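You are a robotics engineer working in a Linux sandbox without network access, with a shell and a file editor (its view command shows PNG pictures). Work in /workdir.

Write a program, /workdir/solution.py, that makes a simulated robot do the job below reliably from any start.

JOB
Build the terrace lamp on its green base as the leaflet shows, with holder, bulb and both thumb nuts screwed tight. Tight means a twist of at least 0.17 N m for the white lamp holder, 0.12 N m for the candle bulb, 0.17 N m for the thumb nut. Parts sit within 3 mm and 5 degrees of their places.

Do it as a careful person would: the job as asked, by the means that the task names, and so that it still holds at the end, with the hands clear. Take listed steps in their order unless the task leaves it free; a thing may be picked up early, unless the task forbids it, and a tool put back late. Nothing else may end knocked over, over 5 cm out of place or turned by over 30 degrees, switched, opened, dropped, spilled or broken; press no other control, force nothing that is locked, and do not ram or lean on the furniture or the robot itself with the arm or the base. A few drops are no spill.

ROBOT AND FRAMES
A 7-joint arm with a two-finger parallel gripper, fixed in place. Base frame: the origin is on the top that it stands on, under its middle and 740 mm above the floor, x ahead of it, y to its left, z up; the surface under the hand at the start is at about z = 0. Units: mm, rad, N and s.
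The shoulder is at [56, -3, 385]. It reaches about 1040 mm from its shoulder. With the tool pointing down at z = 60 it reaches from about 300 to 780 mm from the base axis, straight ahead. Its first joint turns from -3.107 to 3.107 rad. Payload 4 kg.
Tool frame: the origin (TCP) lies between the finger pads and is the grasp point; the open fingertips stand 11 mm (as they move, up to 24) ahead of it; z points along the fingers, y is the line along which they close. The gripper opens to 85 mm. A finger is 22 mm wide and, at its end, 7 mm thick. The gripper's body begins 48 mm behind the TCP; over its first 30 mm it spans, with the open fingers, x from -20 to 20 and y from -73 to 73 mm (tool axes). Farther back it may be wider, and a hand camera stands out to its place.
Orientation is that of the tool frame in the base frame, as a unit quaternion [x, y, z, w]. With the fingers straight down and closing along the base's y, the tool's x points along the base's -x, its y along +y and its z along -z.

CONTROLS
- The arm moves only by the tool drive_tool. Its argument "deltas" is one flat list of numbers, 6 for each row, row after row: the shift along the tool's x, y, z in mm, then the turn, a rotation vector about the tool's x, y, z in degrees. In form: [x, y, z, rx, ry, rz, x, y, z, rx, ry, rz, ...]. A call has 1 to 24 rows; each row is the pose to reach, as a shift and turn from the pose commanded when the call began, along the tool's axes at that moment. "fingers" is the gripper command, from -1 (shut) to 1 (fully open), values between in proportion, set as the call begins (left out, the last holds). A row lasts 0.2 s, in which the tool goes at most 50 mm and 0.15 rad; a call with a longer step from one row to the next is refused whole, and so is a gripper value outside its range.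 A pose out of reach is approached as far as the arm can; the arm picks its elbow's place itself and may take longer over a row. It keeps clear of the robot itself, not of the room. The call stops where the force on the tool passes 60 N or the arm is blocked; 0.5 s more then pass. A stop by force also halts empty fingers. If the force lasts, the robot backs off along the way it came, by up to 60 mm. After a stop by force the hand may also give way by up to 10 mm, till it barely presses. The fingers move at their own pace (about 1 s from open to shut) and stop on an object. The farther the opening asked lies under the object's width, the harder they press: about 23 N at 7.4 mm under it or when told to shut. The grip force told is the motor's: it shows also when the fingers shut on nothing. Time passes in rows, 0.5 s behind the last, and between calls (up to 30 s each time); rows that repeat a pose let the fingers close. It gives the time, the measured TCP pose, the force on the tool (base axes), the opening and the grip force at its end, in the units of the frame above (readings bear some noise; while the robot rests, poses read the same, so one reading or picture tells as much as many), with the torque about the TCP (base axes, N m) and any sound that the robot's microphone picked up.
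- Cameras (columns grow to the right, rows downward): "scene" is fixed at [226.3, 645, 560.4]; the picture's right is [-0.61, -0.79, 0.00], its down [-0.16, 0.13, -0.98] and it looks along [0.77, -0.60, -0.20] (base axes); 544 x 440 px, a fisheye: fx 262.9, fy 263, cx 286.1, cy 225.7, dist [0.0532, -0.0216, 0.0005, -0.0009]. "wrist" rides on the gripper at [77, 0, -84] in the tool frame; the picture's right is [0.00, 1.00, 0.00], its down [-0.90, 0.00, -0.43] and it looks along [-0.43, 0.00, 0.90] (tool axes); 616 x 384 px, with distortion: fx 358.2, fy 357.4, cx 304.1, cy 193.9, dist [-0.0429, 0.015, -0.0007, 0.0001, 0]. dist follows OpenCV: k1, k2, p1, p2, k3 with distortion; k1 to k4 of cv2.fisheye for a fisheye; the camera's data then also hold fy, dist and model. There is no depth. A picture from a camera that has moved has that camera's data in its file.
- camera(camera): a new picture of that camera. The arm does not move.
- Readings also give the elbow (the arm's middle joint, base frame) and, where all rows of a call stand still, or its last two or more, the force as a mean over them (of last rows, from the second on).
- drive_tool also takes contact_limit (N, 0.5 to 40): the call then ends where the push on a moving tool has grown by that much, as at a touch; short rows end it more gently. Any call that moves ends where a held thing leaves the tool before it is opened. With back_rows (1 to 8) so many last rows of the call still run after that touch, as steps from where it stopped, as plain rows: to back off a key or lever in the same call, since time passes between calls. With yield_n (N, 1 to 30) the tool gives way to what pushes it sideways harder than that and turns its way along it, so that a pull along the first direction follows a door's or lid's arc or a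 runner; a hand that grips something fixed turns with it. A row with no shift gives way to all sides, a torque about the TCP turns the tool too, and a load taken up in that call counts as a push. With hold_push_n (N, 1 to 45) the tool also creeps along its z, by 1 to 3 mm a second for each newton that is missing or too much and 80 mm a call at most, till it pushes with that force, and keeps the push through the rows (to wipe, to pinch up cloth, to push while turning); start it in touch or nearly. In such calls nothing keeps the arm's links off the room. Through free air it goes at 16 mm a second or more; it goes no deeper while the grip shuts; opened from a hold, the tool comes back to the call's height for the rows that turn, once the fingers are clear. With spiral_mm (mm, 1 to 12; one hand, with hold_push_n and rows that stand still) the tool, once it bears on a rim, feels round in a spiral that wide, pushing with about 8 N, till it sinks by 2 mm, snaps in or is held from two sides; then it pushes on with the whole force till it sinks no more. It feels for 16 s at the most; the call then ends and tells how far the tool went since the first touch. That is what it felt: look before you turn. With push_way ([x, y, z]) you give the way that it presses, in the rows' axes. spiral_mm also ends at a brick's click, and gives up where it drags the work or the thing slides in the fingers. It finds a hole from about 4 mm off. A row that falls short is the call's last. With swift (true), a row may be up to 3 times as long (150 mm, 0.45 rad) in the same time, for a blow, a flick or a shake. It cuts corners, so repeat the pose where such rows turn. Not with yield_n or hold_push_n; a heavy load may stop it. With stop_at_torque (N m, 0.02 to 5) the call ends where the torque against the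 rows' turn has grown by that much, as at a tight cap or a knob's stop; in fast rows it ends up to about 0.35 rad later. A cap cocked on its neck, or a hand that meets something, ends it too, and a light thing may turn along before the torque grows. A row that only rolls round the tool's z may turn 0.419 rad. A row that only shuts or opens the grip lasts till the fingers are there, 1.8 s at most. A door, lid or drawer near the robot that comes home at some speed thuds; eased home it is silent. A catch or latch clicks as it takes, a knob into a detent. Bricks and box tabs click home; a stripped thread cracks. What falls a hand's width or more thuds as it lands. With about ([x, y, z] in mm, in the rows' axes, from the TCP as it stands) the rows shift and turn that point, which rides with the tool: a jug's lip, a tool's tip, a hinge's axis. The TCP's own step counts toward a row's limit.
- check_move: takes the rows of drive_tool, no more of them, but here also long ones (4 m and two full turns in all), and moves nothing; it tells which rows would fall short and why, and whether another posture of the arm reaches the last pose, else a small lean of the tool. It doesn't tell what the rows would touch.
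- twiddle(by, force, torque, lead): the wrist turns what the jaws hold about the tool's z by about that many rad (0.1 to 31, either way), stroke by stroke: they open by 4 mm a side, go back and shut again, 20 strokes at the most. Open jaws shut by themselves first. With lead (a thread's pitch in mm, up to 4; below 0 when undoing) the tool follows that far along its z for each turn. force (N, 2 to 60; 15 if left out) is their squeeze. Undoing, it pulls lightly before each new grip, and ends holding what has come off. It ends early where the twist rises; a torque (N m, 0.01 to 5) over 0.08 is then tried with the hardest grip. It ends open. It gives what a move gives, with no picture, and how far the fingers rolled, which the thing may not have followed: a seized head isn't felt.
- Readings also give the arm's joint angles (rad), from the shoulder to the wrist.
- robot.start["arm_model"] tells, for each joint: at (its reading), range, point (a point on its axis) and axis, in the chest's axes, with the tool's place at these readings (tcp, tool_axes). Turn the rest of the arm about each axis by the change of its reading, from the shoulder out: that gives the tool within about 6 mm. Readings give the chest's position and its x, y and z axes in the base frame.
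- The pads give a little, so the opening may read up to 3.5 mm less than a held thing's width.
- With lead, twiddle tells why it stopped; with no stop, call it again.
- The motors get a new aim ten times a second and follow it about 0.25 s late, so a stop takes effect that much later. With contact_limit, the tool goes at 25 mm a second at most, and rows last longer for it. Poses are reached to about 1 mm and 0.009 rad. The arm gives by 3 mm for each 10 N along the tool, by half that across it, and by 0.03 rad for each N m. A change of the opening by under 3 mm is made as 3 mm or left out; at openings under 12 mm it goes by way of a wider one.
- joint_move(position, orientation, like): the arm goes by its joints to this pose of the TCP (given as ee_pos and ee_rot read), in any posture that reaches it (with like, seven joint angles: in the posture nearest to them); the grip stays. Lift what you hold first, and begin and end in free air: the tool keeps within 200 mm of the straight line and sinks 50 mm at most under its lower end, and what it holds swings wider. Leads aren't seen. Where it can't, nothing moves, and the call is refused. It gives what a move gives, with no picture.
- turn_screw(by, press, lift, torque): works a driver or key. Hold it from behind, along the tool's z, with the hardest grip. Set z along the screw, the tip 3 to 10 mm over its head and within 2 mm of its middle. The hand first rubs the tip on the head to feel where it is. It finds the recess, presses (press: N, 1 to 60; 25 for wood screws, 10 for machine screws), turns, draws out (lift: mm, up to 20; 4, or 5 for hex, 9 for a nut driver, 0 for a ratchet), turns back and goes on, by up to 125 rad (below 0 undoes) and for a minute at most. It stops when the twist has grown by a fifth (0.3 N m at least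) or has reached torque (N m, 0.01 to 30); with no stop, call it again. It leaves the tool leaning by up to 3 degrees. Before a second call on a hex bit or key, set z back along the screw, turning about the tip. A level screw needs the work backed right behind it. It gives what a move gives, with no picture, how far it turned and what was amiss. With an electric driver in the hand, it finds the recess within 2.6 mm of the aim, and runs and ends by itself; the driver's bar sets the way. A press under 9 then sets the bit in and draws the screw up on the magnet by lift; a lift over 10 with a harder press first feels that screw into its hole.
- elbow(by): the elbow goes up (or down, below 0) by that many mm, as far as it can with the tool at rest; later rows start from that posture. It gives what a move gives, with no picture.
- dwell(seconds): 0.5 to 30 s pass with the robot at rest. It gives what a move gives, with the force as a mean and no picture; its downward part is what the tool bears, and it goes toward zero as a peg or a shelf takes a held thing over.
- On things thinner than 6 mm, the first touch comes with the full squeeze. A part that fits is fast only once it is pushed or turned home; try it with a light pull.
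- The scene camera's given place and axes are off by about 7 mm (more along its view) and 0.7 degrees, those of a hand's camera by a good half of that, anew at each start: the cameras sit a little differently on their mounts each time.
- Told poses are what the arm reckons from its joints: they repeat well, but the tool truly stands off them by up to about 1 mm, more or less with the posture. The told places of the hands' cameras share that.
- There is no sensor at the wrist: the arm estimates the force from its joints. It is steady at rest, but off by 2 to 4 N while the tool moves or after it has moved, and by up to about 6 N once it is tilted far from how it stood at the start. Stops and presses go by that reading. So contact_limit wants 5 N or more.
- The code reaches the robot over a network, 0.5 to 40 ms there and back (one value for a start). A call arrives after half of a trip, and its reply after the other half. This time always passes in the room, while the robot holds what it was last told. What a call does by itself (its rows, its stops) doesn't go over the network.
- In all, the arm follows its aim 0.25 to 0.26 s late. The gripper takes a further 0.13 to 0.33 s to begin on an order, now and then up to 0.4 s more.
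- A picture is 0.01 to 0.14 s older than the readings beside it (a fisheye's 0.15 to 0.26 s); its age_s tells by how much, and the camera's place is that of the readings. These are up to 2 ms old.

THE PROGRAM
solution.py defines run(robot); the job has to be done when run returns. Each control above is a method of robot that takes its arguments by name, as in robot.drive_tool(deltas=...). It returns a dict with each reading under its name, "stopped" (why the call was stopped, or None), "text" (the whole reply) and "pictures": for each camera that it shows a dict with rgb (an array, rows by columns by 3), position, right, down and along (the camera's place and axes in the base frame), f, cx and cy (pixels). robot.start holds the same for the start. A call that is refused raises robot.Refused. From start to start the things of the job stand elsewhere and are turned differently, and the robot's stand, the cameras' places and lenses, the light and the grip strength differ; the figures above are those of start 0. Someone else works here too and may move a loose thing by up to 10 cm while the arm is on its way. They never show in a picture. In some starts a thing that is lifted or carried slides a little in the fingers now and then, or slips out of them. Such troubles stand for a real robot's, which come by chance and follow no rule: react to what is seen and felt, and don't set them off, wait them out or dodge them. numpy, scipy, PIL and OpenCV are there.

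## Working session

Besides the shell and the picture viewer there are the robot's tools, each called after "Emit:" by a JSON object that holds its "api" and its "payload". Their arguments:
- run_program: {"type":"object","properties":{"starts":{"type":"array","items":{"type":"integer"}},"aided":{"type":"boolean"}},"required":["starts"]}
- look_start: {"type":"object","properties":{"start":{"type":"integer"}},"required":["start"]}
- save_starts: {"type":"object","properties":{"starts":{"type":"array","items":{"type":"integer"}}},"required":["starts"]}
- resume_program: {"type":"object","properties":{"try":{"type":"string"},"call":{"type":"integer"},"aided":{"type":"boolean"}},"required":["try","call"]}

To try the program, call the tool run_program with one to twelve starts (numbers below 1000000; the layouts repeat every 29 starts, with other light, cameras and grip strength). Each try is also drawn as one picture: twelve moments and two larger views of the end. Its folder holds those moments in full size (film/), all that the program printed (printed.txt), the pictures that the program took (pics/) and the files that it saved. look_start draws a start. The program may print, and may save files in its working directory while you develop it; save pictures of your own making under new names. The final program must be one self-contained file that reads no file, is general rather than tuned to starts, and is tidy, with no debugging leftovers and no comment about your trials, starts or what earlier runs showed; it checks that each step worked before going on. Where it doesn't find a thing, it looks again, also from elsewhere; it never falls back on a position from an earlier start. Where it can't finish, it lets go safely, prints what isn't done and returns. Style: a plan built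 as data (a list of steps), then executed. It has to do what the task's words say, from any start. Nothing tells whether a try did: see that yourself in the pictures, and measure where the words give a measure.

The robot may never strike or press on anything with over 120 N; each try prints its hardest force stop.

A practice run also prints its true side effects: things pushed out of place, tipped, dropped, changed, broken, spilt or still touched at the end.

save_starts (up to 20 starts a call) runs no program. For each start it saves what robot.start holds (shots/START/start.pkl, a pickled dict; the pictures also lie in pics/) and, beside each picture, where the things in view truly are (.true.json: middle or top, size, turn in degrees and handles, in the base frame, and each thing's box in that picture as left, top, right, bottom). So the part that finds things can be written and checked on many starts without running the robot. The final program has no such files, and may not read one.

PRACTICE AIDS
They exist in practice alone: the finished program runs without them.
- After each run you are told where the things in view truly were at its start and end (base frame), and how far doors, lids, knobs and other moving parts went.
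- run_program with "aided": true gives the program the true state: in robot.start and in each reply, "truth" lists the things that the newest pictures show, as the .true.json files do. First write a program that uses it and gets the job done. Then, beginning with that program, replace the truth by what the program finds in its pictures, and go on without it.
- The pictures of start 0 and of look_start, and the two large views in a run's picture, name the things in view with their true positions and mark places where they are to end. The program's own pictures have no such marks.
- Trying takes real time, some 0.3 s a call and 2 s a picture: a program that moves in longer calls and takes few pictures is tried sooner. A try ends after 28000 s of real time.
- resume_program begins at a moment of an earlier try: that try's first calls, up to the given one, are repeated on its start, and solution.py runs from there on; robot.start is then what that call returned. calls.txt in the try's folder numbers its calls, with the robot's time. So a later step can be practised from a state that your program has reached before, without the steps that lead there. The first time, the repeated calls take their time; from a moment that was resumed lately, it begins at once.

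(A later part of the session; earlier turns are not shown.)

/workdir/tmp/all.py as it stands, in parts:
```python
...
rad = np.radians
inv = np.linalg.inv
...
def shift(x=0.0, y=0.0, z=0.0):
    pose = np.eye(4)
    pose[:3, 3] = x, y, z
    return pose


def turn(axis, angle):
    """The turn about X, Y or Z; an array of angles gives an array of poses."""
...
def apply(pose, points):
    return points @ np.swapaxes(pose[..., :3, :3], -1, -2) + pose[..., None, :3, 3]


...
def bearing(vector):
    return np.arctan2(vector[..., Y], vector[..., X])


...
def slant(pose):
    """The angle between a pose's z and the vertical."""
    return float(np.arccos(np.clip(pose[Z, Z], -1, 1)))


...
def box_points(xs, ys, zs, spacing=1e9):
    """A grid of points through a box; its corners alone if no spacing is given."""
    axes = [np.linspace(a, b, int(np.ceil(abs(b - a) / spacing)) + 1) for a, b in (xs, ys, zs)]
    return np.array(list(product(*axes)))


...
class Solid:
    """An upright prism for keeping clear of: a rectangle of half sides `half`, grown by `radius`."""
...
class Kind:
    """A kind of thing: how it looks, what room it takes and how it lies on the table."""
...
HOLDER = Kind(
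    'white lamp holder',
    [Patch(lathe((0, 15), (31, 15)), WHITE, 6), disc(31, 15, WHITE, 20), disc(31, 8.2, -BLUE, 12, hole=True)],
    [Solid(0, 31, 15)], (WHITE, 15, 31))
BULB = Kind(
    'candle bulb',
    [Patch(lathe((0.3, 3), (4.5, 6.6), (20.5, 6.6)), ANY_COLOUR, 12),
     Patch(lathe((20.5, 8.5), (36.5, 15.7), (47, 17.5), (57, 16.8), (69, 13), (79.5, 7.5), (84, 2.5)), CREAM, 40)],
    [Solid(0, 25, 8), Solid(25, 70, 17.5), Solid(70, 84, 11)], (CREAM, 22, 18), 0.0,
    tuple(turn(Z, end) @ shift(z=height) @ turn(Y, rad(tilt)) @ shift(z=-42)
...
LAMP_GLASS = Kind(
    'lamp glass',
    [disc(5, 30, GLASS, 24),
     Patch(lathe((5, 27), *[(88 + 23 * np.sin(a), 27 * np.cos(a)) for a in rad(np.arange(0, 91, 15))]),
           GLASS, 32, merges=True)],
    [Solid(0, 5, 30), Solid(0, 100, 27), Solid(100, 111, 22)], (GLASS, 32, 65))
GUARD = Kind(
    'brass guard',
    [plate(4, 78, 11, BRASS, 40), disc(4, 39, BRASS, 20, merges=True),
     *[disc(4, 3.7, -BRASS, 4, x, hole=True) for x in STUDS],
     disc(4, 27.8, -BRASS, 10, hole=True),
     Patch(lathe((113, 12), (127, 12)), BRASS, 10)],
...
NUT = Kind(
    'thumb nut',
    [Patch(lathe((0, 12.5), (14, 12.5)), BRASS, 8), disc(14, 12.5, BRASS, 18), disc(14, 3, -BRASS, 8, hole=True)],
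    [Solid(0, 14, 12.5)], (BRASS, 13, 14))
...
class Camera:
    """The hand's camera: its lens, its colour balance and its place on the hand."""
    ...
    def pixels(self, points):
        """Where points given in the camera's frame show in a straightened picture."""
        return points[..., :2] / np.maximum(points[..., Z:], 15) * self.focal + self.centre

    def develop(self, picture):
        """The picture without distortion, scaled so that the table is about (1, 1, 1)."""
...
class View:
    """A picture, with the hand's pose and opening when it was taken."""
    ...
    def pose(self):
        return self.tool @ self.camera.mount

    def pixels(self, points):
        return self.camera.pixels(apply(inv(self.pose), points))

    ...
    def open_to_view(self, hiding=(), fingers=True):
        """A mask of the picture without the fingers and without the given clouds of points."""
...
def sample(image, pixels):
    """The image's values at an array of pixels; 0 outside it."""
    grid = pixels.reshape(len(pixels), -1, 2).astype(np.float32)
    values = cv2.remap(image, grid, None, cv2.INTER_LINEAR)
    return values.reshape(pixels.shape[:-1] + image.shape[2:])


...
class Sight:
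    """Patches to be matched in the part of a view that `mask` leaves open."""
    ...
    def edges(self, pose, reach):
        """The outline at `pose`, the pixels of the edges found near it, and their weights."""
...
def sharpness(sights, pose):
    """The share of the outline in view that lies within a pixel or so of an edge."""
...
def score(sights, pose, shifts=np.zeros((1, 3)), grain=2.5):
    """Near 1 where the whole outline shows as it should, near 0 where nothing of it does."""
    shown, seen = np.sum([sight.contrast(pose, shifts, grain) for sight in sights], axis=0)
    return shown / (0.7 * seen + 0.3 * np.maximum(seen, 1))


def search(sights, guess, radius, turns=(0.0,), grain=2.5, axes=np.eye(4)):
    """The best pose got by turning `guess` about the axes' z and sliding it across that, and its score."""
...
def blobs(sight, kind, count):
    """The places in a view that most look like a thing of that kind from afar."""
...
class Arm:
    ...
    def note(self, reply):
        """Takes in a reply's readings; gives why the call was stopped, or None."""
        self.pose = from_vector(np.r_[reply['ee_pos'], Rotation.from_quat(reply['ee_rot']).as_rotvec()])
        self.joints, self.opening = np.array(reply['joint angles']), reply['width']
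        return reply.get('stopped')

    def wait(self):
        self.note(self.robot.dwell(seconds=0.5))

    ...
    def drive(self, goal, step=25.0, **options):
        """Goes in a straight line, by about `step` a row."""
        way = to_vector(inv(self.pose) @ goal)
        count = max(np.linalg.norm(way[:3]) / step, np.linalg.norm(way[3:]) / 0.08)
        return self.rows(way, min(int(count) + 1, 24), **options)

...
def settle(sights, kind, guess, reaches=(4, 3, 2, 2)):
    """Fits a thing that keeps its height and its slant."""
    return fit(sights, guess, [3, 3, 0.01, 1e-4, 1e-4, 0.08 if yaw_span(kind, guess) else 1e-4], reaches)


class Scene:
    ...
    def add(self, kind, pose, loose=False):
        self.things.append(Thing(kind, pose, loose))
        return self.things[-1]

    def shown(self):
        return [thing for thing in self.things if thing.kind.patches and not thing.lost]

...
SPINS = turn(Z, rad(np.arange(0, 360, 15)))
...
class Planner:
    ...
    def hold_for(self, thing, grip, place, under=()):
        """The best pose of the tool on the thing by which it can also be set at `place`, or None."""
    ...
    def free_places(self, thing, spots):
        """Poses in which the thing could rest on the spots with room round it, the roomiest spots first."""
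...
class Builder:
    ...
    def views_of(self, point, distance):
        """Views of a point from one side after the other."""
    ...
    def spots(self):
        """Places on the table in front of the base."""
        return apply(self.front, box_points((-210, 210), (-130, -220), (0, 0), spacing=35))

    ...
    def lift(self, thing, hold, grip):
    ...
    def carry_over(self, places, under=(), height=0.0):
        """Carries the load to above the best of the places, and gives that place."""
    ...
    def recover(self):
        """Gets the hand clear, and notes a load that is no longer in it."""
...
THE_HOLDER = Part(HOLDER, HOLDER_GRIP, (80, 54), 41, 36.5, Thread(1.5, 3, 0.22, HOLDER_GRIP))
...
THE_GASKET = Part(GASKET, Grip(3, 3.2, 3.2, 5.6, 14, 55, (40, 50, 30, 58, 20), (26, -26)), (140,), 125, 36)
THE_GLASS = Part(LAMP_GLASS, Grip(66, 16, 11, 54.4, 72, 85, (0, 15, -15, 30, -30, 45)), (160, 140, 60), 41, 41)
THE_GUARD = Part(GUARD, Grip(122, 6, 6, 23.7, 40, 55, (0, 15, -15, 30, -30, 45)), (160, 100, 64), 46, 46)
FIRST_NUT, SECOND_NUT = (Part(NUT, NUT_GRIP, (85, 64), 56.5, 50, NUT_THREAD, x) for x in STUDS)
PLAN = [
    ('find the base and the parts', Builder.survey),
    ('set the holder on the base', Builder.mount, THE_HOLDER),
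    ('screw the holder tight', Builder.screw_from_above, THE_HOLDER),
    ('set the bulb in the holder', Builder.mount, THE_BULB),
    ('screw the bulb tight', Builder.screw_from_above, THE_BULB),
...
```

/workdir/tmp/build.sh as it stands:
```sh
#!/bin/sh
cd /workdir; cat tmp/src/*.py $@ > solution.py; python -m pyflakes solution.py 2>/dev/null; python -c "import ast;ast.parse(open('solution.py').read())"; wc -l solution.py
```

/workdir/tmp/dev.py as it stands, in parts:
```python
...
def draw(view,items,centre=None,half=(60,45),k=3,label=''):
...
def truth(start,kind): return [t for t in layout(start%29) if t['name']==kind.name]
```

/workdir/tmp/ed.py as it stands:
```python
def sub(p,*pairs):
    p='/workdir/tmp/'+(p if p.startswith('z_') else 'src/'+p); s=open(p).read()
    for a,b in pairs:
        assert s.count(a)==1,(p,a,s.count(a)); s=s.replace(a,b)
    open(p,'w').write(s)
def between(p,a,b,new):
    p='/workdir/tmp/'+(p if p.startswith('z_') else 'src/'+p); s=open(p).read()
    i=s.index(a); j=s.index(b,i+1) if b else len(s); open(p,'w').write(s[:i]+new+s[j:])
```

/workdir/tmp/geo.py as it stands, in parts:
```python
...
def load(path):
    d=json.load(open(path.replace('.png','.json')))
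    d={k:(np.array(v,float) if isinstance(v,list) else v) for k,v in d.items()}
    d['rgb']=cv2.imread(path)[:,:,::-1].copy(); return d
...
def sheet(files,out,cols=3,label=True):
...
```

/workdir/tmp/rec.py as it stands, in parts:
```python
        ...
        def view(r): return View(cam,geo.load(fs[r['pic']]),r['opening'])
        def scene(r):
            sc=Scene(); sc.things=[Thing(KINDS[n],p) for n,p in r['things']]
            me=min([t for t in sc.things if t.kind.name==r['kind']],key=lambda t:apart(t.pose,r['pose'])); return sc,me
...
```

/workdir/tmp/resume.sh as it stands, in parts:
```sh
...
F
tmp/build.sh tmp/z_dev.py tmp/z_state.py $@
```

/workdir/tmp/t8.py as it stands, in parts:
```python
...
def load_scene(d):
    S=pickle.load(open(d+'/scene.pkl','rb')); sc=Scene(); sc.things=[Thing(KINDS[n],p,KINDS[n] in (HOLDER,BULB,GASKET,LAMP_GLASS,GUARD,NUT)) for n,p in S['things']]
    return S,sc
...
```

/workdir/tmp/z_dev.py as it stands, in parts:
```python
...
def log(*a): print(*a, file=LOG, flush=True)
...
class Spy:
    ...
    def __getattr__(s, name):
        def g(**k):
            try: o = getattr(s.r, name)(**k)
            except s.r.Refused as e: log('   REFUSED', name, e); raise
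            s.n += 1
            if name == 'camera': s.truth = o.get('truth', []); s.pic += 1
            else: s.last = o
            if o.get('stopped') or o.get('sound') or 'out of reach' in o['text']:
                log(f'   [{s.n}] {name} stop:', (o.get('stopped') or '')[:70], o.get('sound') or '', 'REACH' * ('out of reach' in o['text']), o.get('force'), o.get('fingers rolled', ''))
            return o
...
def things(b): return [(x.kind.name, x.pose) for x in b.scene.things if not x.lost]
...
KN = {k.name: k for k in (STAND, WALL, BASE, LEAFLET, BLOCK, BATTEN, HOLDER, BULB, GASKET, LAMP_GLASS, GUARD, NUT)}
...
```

View /workdir/tmp/a.png

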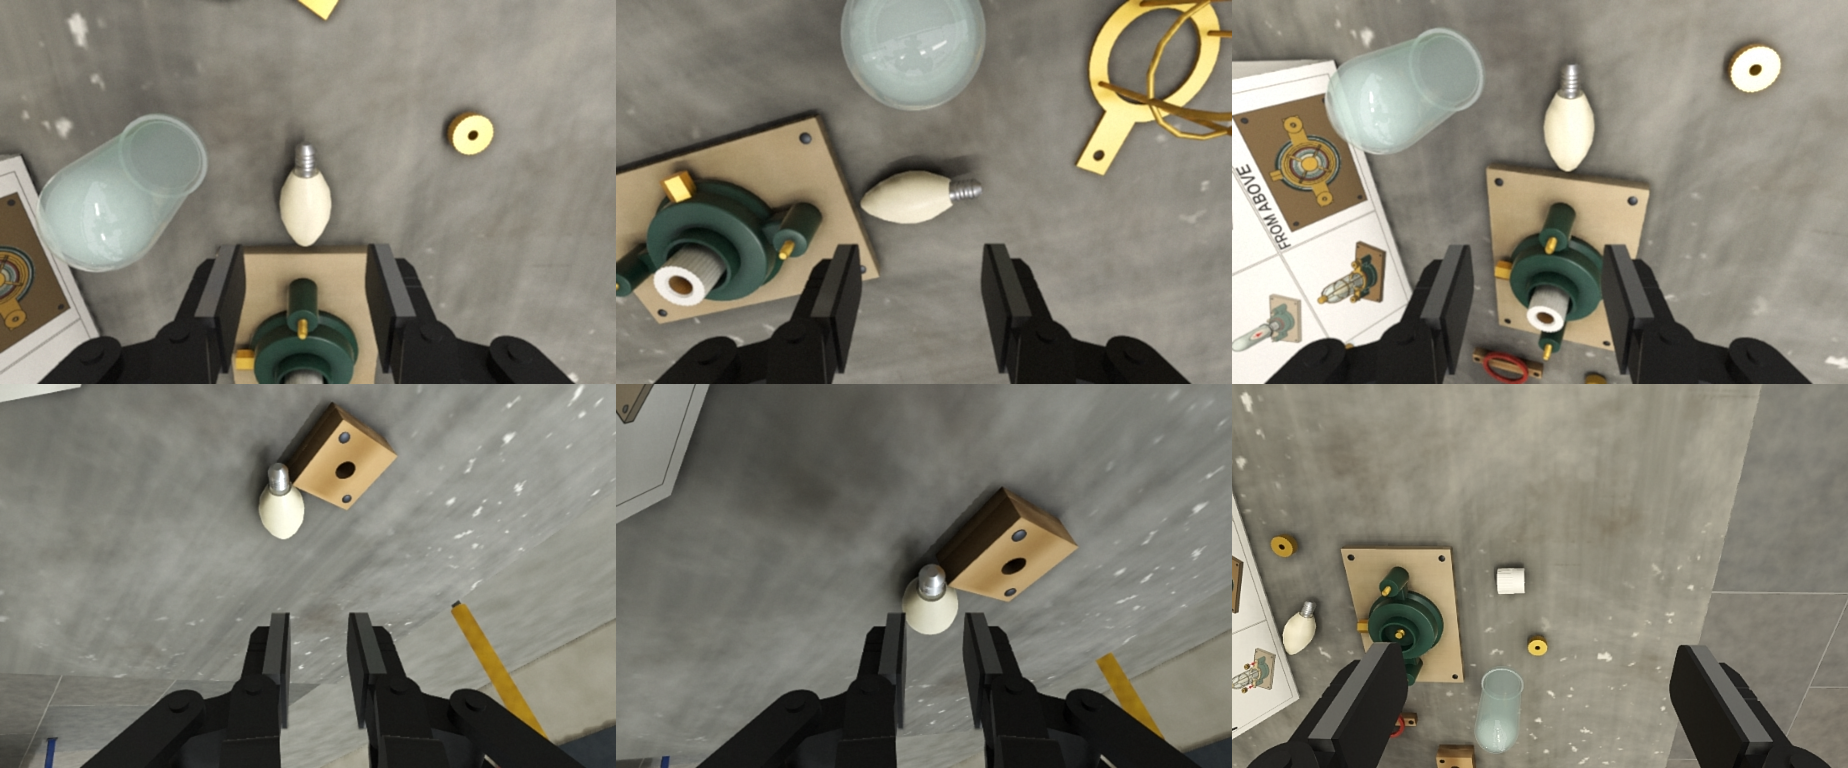

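```bash
cd /workdir/tmp; cat > ex1.py <<'F'
from rec import *
def run_views(d):
    S,sc=load_scene(d); fs=sorted(glob.glob(d+'/pics/*wrist.png')); ps=[geo.load(f) for f in fs[:8]]
    cam=Camera(ps[0],np.eye(4)); cam.told_mount=S['told']; cam.mount=S['mount']
    for p in ps[1:]: cam.develop(p)
    return sc,lambda i,o=85.1:View(cam,geo.load(fs[i]),o)
if __name__=='__main__':
  ims=[]
  for d in sorted(glob.glob('/workdir/runs/048*')):
    m=re.search(r'examined.* p(\d+)',open(d+'/log.txt').read())
    if not m: continue
    sc,V=run_views(d); i=int(m[1]); V=[V(i-1,44),V(i,44)]; b=[t for t in sc.things if t.kind is BULB][0]; sc.things=[t for t in sc.things if t.kind not in (BULB,HOLDER)]
    T=truth(int(d.split('start')[1]),BULB)[0]
    known=[c for t in sc.shown() for c in t.clouds]; S=[Sight(v,BULB.patches,v.open_to_view(known)) for v in V]; out=[]
    for rest in BULB.rests:
        place=min(blobs(S[0],BULB,4),key=lambda p:np.linalg.norm(p-b.middle))
        p=settle(S,BULB,search(S[:1],shift(*place[:2])@rest,17.6,np.arange(0,np.pi+1e-3,rad(7.5)))[0])
        out.append((round(np.linalg.norm(apply(p,np.array([[0,0,42.]]))[0]-T['centre'])+abs(np.degrees(slant(p))-T['tilt'])),round(float(score(S,p)[0]),2),round(float(sharpness(S,p)),2)))
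        if d.endswith('225'): ims+=[draw(v,[(BULB.patches,p,s.mask)],b.middle,(75,75),3) for v,s in zip(V,S)]
    print(d[-3:],sorted(out))
  geo.sheet(ims,'/workdir/tmp/a.png',4)
F
python ex1.py
```

```text
206 [(1, 0.94, 0.57), (13, 0.78, 0.41), (22, 0.84, 0.48), (33, 0.81, 0.57)]
208 [(1, 0.9, 0.5), (1, 0.9, 0.5), (34, 0.77, 0.51), (34, 0.78, 0.52)]
209 [(1, 0.92, 0.57), (13, 0.8, 0.41), (22, 0.82, 0.5), (33, 0.83, 0.57)]
210 [(1, 0.94, 0.7), (12, 0.7, 0.36), (21, 0.85, 0.53), (32, 0.79, 0.48)]
221 [(1, 0.95, 0.6), (13, 0.78, 0.36), (22, 0.82, 0.42), (33, 0.82, 0.53)]
225 [(1, 0.89, 0.56), (1, 0.89, 0.57), (32, 0.89, 0.64), (32, 0.89, 0.64)]
228 [(1, 0.92, 0.67), (10, 0.75, 0.31), (23, 0.9, 0.45), (34, 0.84, 0.54)]
229 [(1, 0.92, 0.61), (1, 0.93, 0.62), (33, 0.84, 0.58), (33, 0.84, 0.58)]
231 [(2, 0.92, 0.67), (13, 0.79, 0.33), (20, 0.83, 0.36), (32, 0.81, 0.55)]
```

View /workdir/tmp/a.png

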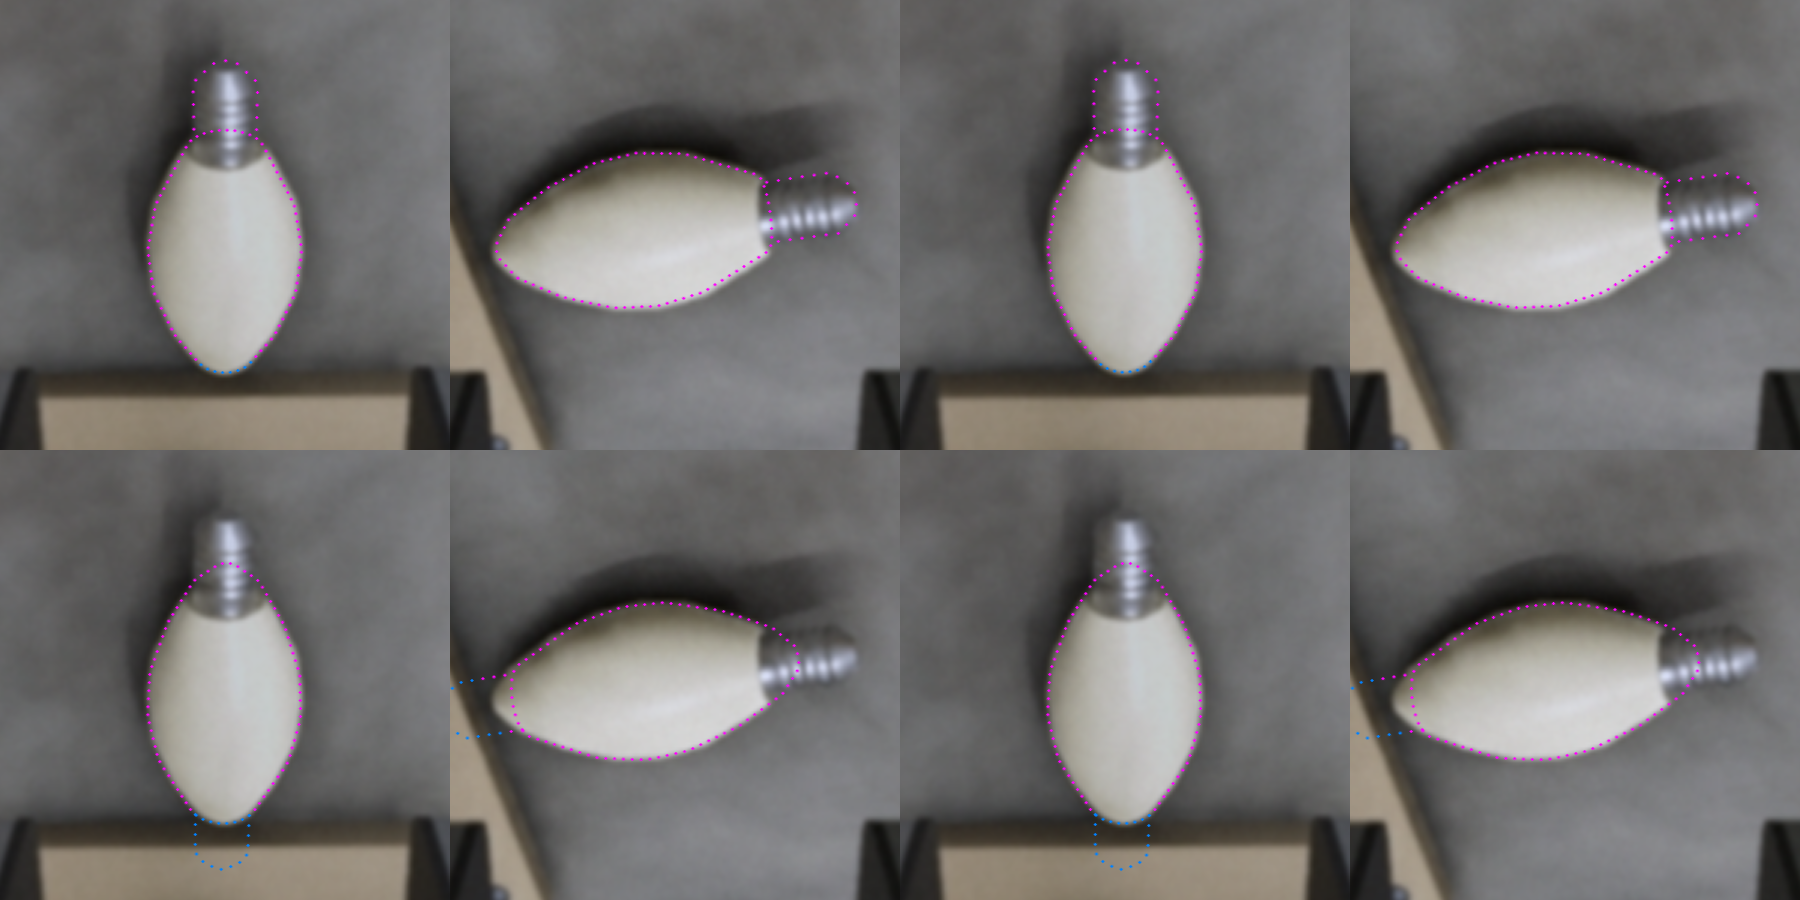

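```bash
cd /workdir/tmp; cat > ex2.py <<'F'
from ex1 import *
def sharp(sights,pose,tol):
    hits=seen=0
    for s in sights:
        s=Sight(s.view,s.patches[1:],s.mask); l=inv(s.view.pose)@pose; o,f,w=s.edges(l,3); px=s.view.camera.pixels(apply(l,o.points))
        hits+=w@np.exp(-((px-f)**2).sum(1)/tol**2); seen+=sample(s.mask,px[None]).sum()
    return hits/seen
def ridges(S,p):
    pts=box_points((-4,4),(-4,4),(5,17),spacing=1).reshape(9,9,13,3)[::2,::2].reshape(-1,13,3); out=[]
    for s in S:
        g=sample(s.view.rgb,s.view.pixels(apply(p,pts.reshape(-1,3))).reshape(-1,13,2)).mean(-1)
        out.append(np.median(np.abs(np.diff(g,2,axis=1)),axis=1).max())
    return np.mean(out)
for d in sorted(glob.glob('/workdir/runs/048*')):
    m=re.search(r'examined.* p(\d+)',open(d+'/log.txt').read())
    if not m: continue
    sc,V=run_views(d); i=int(m[1]); V=[V(i-1,44),V(i,44)]; b=[t for t in sc.things if t.kind is BULB][0]; sc.things=[t for t in sc.things if t.kind not in (BULB,HOLDER)]
    T=truth(int(d.split('start')[1]),BULB)[0]
    known=[c for t in sc.shown() for c in t.clouds]; S=[Sight(v,BULB.patches,v.open_to_view(known)) for v in V]; out=[]
    for rest in BULB.rests:
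        place=min(blobs(S[0],BULB,4),key=lambda p:np.linalg.norm(p-b.middle)); g=shift(*place[:2])@turn(Z,bearing(b.pose[:3,2]))@rest
        p=settle(S,BULB,search(S[:1],g,17.6,rad([-7,0,7]))[0])
        out.append((np.linalg.norm(apply(p,np.array([[0,0,42.]]))[0]-T['centre'])+abs(np.degrees(slant(p))-T['tilt']),sharp(S,p,1),sharp(S,p,2),score([Sight(s.view,s.patches[1:],s.mask) for s in S],p,grain=1.5)[0],ridges(S,p)*10))
    o=np.array(sorted(out)); print(d[-3:],*o.T[1:])
F
python ex2.py
```

```text
206 [0.67 0.5  0.55 0.68] [0.84 0.66 0.7  0.81] [0.95 0.83 0.81 0.88] [3.52 0.57 2.79 0.65]
208 [0.59 0.48 0.56 0.62] [0.79 0.67 0.71 0.8 ] [0.93 0.79 0.81 0.87] [3.92 0.36 2.86 0.45]
209 [0.65 0.49 0.56 0.68] [0.84 0.67 0.7  0.8 ] [0.94 0.87 0.8  0.9 ] [3.04 0.25 1.76 0.4 ]
210 [0.73 0.4  0.53 0.58] [0.9  0.52 0.64 0.75] [0.97 0.66 0.76 0.85] [3.78 0.12 2.06 0.27]
221 [0.63 0.43 0.45 0.63] [0.84 0.58 0.61 0.79] [0.95 0.76 0.78 0.89] [2.84 0.27 1.73 0.54]
225 [0.63 0.37 0.39 0.65] [0.81 0.55 0.58 0.8 ] [0.9  0.71 0.74 0.87] [3.48 1.07 1.49 1.11]
228 [0.78 0.43 0.49 0.64] [0.92 0.6  0.66 0.8 ] [0.99 0.83 0.88 0.91] [4.6  0.52 4.01 0.45]
229 [0.69 0.35 0.36 0.69] [0.86 0.56 0.52 0.84] [0.91 0.68 0.66 0.91] [5.83 0.3  3.   0.35]
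231 [0.76 0.41 0.47 0.66] [0.91 0.57 0.64 0.79] [0.98 0.79 0.86 0.87] [4.57 0.35 3.12 0.36]
```

```bash
cd /workdir/tmp; python - <<'F'
from ex1 import *
import pickle
d='/workdir/runs/048_start209'; sc,V=run_views(d)
R=pickle.load(open(d+'/rec.pkl','rb')); print([t for r in R[-12:] for t in r['truth'] if 'guard' in t['name']][-1:])
c=np.array([781,247,40.]); I=[]
for i in range(74,81):
    v=V(i,0); p=v.pixels(c[None])[0]
    if 40<p[0]<570 and 20<p[1]<350: I.append(draw(v,[],c,(130,130),1.8,str(i)))
fs=sorted(glob.glob(d+'/pics/*wrist.png'))
I=I[:2]+[cv2.resize(cv2.imread(fs[i])[:,116:500],(468,468)) for i in (56,57)]
geo.sheet(I,'/workdir/tmp/a.png',4)
F
```

```text
[{'name': 'brass guard', 'centre': [781.0, 247.0, 40.0], 'size': [156.0, 78.0, 127.0], 'yaw': -18.0, 'tilt': 119, 'foot_top_z': [-64.0, 145.0]}]
```

View /workdir/tmp/a.png

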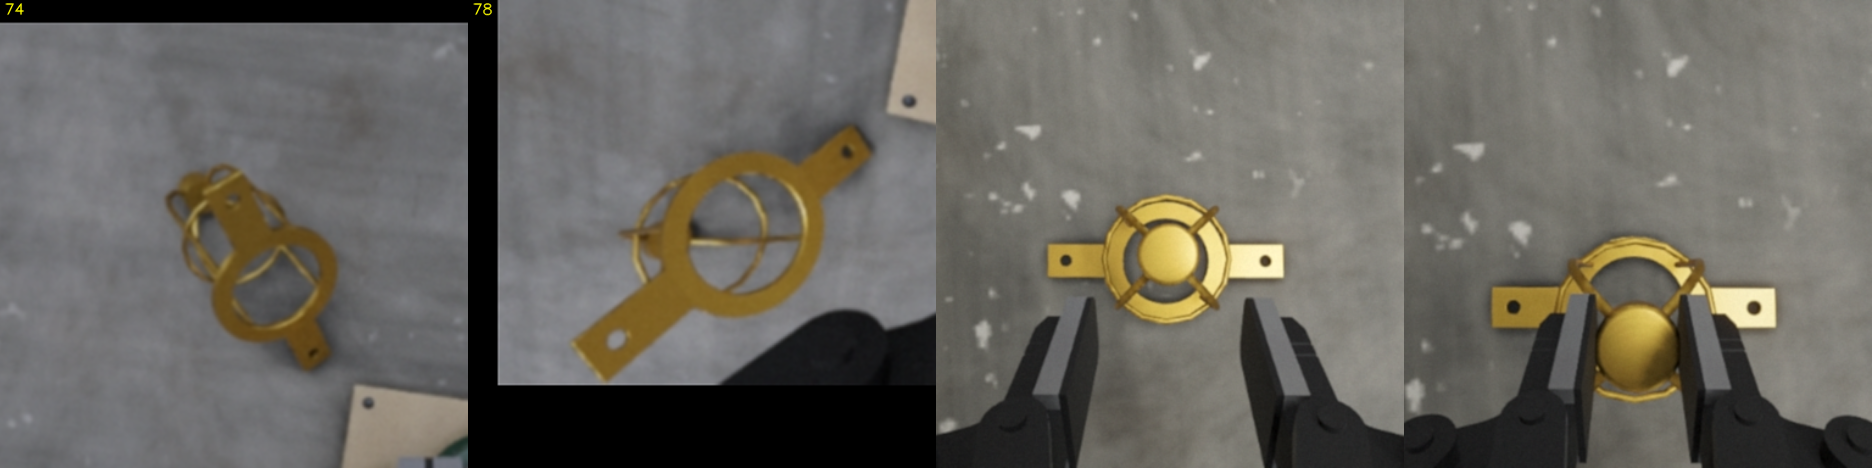

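```bash
cd /workdir/tmp; python - <<'F'
from ed import *
sub('z_dev.py',('''            s.n += 1
''','''            s.n += 1
            if s.n > 2600: raise SystemError('call budget')
'''))
F
cat > z_exp.py <<'F'

def drops(b):
    rng = np.random.default_rng(int(b.base.pose[0, 3] * 100))
    for part in (THE_HOLDER, FIRST_NUT, THE_GASKET, THE_GLASS, THE_GUARD):
        thing = next(t for t in b.scene.things if t.loose and t.kind is part.kind)
        try:
            hold = b.planner.hold_for(thing, part.grip, b.place(part, part.release))
            if hold is None: continue
            b.lift(thing, hold, part.grip)
            stop = b.planner.free_places(thing, b.spots())[0]
            b.carry_over(stop @ SPINS)
            b.arm.drive(shift(z=-rng.uniform(0, 70)) @ b.arm.pose @ turn(Y, rng.uniform(-.25, .25)) @ turn(X, rng.uniform(-.2, .2)))
            o = b.arm.robot.drive_tool(deltas=[0, 3, -5, 0, 0, 0, 0, 6, -10, 0, 0, 0, 0, 9, -15, 0, 0, 0], fingers=1.0); b.arm.note(o); b.load = None
            b.arm.robot.dwell(seconds=3); b.arm.wait(); thing.lost = True
            next(b.views_of(stop[:3, 3] * (1, 1, 0), 450))
            T = min([t for t in b.arm.robot.truth if t['name'] == thing.kind.name] or [None], key=lambda t: t and np.linalg.norm(t['centre'] - stop[:3, 3]))
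            log('DROP', thing.kind.name, T and (T['centre'], T['tilt'], T['yaw'], 'away', np.round(T['centre'] - stop[:3, 3])[:2]))
            if T:
                p0 = b.arm.robot.pic; list(islice(b.views_of(np.array(T['centre']), 260), 3))
                REC.append(dict(tag='drop', kind=thing.kind.name, pic=p0 + 1, truth=b.arm.robot.truth, T=T, things=things(b)))
                b.scene.add(Kind('x', [], [Solid(0, 100 if part.kind in (GUARD, LAMP_GLASS) else 30, 90 if part.kind in (GUARD, LAMP_GLASS) else 30)]), shift(*T['centre'][:2]))
                KN['x'] = NUT
            thing.loose = False
        except Trouble as e: log('x', e); b.recover()
PLAN[1:] = [('drops', drops)]
F
./build.sh tmp/z_dev.py tmp/z_exp.py
```

```text
1587 solution.py
```

Emit:
{"api": "run_program", "payload": {"starts": [233,236,237,240,243,245], "aided": true}}

```text
start 233: the program crashed; ended at 297 s after 169 calls; force stops 0; side effects: wl gasket on the floor; wl guard is still touched; picture: runs/049_start233/film.png
truly, at the start (base frame, mm): red gasket middle [290.0, -686.0, 15.0], turned 45.0 degrees; lamp glass middle [238.0, -329.0, 56.0], turned 114.0 degrees; brass guard middle [42.0, -285.0, 64.0], turned 22.0 degrees; white lamp holder middle [208.0, -678.0, 16.0], turned 120.0 degrees; candle bulb middle [464.0, -521.0, 18.0], turned -89.0 degrees; thumb nut middle [323.0, -356.0, 7.0], turned -129.0 degrees; thumb nut middle [310.0, -431.0, 7.0], turned 173.0 degrees
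truly, at the end (base frame, mm): lamp glass middle [219.0, -225.0, 29.0], turned 43.0 degrees; brass guard middle [42.0, -285.0, 213.0], turned 22.0 degrees; white lamp holder middle [260.0, -455.0, 15.0], turned 54.0 degrees; candle bulb middle [464.0, -521.0, 18.0], turned -89.0 degrees; thumb nut middle [488.0, -406.0, 12.0], turned -16.0 degrees; thumb nut middle [310.0, -431.0, 7.0], turned 173.0 degrees
Traceback (most recent call last):
  File "solution.py", line 1558, in run
    try: _run(Spy(robot))
         ~~~~^^^^^^^^^^^^
  File "solution.py", line 1463, in run
    trouble = builder.attempt(action, *parts)
  File "solution.py", line 1413, in attempt
    return action(self, *parts)
  File "solution.py", line 1572, in drops
    stop = b.planner.free_places(thing, b.spots())[0]
           ~~~~~~~~~~~~~~~~~~~~~~~~~~~~~~~~~~~~~~~^^^
IndexError: list index out of range

start 236: the program ran to its end; ended at 312 s after 173 calls; force stops 0; side effects: none; picture: runs/049_start236/film.png
truly, at the start (base frame, mm): red gasket middle [310.0, 180.0, 15.0], turned -90.0 degrees; lamp glass middle [495.0, -21.0, 56.0], turned 22.0 degrees; brass guard middle [829.0, 136.0, 64.0], turned -111.0 degrees; white lamp holder middle [501.0, 269.0, 16.0], turned 91.0 degrees; candle bulb middle [352.0, -121.0, 18.0], turned 134.0 degrees; thumb nut middle [700.0, 228.0, 7.0], turned -32.0 degrees; thumb nut middle [634.0, 153.0, 7.0], turned -104.0 degrees; leaflet middle [537.0, 432.0, 133.0], turned 4.0 degrees
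truly, at the end (base frame, mm): red gasket middle [444.0, 42.0, 11.0], turned -33.0 degrees; lamp glass middle [409.0, -26.0, 56.0], turned 20.0 degrees; brass guard middle [512.0, -97.0, 64.0], turned 148.0 degrees; white lamp holder middle [603.0, -26.0, 15.0], turned 138.0 degrees; candle bulb middle [352.0, -121.0, 18.0], turned 134.0 degrees; thumb nut middle [231.0, -32.0, 7.0], turned -102.0 degrees
The lamp is built.

start 237: the program ran to its end; ended at 287 s after 167 calls; force stops 0; side effects: none; picture: runs/049_start237/film.png
truly, at the start (base frame, mm): red gasket middle [360.0, 330.0, 15.0], turned -90.0 degrees; lamp glass middle [648.0, 389.0, 56.0], turned 105.0 degrees; brass guard middle [734.0, 143.0, 64.0], turned -113.0 degrees; white lamp holder middle [400.0, 266.0, 16.0], turned 180.0 degrees; candle bulb middle [392.0, 390.0, 18.0], turned -118.0 degrees; thumb nut middle [741.0, 412.0, 7.0], turned -18.0 degrees; thumb nut middle [611.0, 91.0, 7.0], turned -7.0 degrees
truly, at the end (base frame, mm): red gasket middle [510.0, 425.0, 3.0], turned -93.0 degrees; lamp glass middle [515.0, 55.0, 29.0], turned 81.0 degrees; brass guard middle [716.0, 117.0, 64.0], turned -144.0 degrees; white lamp holder middle [241.0, 36.0, 15.0], turned 112.0 degrees; candle bulb middle [392.0, 390.0, 18.0], turned -118.0 degrees; thumb nut middle [741.0, 412.0, 7.0], turned -18.0 degrees; thumb nut middle [611.0, 91.0, 7.0], turned -7.0 degrees; leaflet middle [611.0, 555.0, 133.0], turned 2.0 degrees
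The lamp is built.

start 240: the program ran to its end; ended at 293 s after 148 calls; force stops 0; side effects: none; picture: runs/049_start240/film.png
truly, at the start (base frame, mm): red gasket middle [488.0, -21.0, 15.0], turned -137.0 degrees; lamp glass middle [697.0, -259.0, 56.0], turned -120.0 degrees; brass guard middle [619.0, -397.0, 64.0], turned -140.0 degrees; white lamp holder middle [619.0, -47.0, 16.0], turned -33.0 degrees; candle bulb middle [385.0, -142.0, 18.0], turned 145.0 degrees; thumb nut middle [475.0, -301.0, 7.0], turned 25.0 degrees; thumb nut middle [758.0, -317.0, 7.0], turned 10.0 degrees
truly, at the end (base frame, mm): red gasket middle [637.0, -27.0, 18.0], turned 53.0 degrees; lamp glass middle [702.0, -255.0, 56.0], turned -114.0 degrees; brass guard middle [688.0, -502.0, 34.0], turned -124.0 degrees; white lamp holder middle [353.0, -124.0, 16.0], turned -94.0 degrees; candle bulb middle [488.0, -88.0, 18.0], turned 100.0 degrees; thumb nut middle [475.0, -301.0, 7.0], turned 25.0 degrees; thumb nut middle [758.0, -317.0, 7.0], turned 10.0 degrees; leaflet middle [842.0, -73.0, 133.0], turned -43.0 degrees
The lamp is built.

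start 243: the program ran to its end; ended at 297 s after 169 calls; force stops 0; side effects: none; picture: runs/049_start243/film.png
truly, at the start (base frame, mm): red gasket middle [254.0, -722.0, 15.0], turned 39.0 degrees; lamp glass middle [0.0, -525.0, 56.0], turned 139.0 degrees; brass guard middle [24.0, -321.0, 64.0], turned 40.0 degrees; white lamp holder middle [373.0, -459.0, 16.0], turned 105.0 degrees; candle bulb middle [221.0, -429.0, 18.0], turned 163.0 degrees; thumb nut middle [54.0, -482.0, 7.0], turned -34.0 degrees; thumb nut middle [135.0, -349.0, 7.0], turned 152.0 degrees; leaflet middle [-34.0, -764.0, 133.0], turned 130.0 degrees
truly, at the end (base frame, mm): red gasket middle [-411.0, -610.0, 28.0], turned -128.0 degrees; lamp glass middle [538.0, -547.0, 29.0], turned 94.0 degrees; brass guard middle [408.0, -397.0, 34.0], turned 142.0 degrees; white lamp holder middle [536.0, -419.0, 16.0], turned -163.0 degrees; candle bulb middle [221.0, -429.0, 18.0], turned 163.0 degrees; thumb nut middle [54.0, -482.0, 7.0], turned -34.0 degrees; thumb nut middle [135.0, -349.0, 7.0], turned 152.0 degrees
The lamp is built.

start 245: the program ran to its end; ended at 343 s after 183 calls; force stops 0; side effects: none; picture: runs/049_start245/film.png
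truly, at the start (base frame, mm): red gasket middle [640.0, -230.0, 15.0], turned 90.0 degrees; lamp glass middle [479.0, 19.0, 56.0], turned -83.0 degrees; brass guard middle [149.0, -305.0, 64.0], turned 106.0 degrees; white lamp holder middle [361.0, -31.0, 16.0], turned -79.0 degrees; candle bulb middle [747.0, -251.0, 18.0], turned -6.0 degrees; thumb nut middle [505.0, -268.0, 7.0], turned -108.0 degrees; thumb nut middle [335.0, -285.0, 7.0], turned -5.0 degrees; leaflet middle [449.0, -438.0, 133.0], turned -175.0 degrees
truly, at the end (base frame, mm): red gasket middle [578.0, -160.0, 10.0], turned 85.0 degrees; lamp glass middle [766.0, 22.0, 29.0], turned -69.0 degrees; brass guard middle [356.0, 76.0, 64.0], turned -150.0 degrees; white lamp holder middle [504.0, 116.0, 16.0], turned -178.0 degrees; candle bulb middle [747.0, -251.0, 18.0], turned -6.0 degrees; thumb nut middle [690.0, 61.0, 7.0], turned 152.0 degrees; thumb nut middle [335.0, -285.0, 7.0], turned -5.0 degrees
The lamp is built.
```

```bash
cd /workdir; grep -h -E 'DROP|^x' runs/049*/log.txt | sort | cut -c1-140
```

```text
DROP brass guard ([356.0, 76.0, 64.0], 0, -150.0, 'away', array([36., 26.]))
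DROP brass guard ([408.0, -397.0, 34.0], 94, 142.0, 'away', array([ 52., 115.]))
DROP brass guard ([512.0, -97.0, 64.0], 0, 148.0, 'away', array([22.,  4.]))
DROP brass guard ([688.0, -502.0, 34.0], 94, -124.0, 'away', array([148., -32.]))
DROP brass guard ([716.0, 117.0, 64.0], 0, -144.0, 'away', array([-34., -24.]))
DROP lamp glass ([219.0, -225.0, 29.0], 92, 43.0, 'away', array([-68.,  62.]))
DROP lamp glass ([515.0, 55.0, 29.0], 92, 81.0, 'away', array([115., -25.]))
DROP lamp glass ([538.0, -547.0, 29.0], 92, 94.0, 'away', array([86., 18.]))
DROP lamp glass ([766.0, 22.0, 29.0], 92, -69.0, 'away', array([96.,  1.]))
DROP thumb nut ([231.0, -32.0, 7.0], 180, -102.0, 'away', array([-49.,   9.]))
DROP thumb nut ([488.0, -406.0, 12.0], 90, -16.0, 'away', array([53., 29.]))
DROP thumb nut None
DROP white lamp holder ([241.0, 36.0, 15.0], 90, 112.0, 'away', array([-89., -44.]))
DROP white lamp holder ([260.0, -455.0, 15.0], 91, 54.0, 'away', array([-150.,  -45.]))
DROP white lamp holder ([353.0, -124.0, 16.0], 0, -94.0, 'away', array([85., 74.]))
DROP white lamp holder ([504.0, 116.0, 16.0], 180, -178.0, 'away', array([-166.,   95.]))
DROP white lamp holder ([536.0, -419.0, 16.0], 180, -163.0, 'away', array([ 84., 146.]))
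DROP white lamp holder ([603.0, -26.0, 15.0], 90, 138.0, 'away', array([-27.,  45.]))
x stopped in row 4: the held thing left the tool; the commanded pose is now the measured one
x the candle bulb is not where it was
x the hand has no room to set the red gasket down
x the hand has no room to set the red gasket down
x the hand has no room to set the red gasket down
x the hand has no room to set the red gasket down
x the hand has no room to set the red gasket down
x the hand has no room to set the red gasket down
x the lamp glass is not where it was
x the lamp glass is not where it was
```

```bash
cd /workdir/tmp; cat > fall1.py <<'F'
from ex1 import *
import pickle
def falls():
    for d in sorted(glob.glob('/workdir/runs/049*')):
        sc,V=run_views(d)
        for r in pickle.load(open(d+'/rec.pkl','rb')):
            if r['tag']=='drop': yield d[-3:],KINDS[r['kind']],r['T'],[V(r['pic']+i,85.1) for i in (-1,0,1,2)],sc
if __name__=='__main__':
    I=[]
    for n,k,T,V,sc in falls():
        if (k is HOLDER and n in('233','243','245')) or (k is NUT and T['tilt']) or (k is GUARD and T['tilt']) or (k is LAMP_GLASS and n=='237'):
            h={HOLDER:45,NUT:45}.get(k,130); I+=[draw(v,[],np.array(T['centre']),(h,h),115/h,f"{n} t{T['tilt']}") for v in V[1:3]]
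    geo.sheet(I,'/workdir/tmp/a.png',8)
F
python fall1.py
```

```text
(no output)
```

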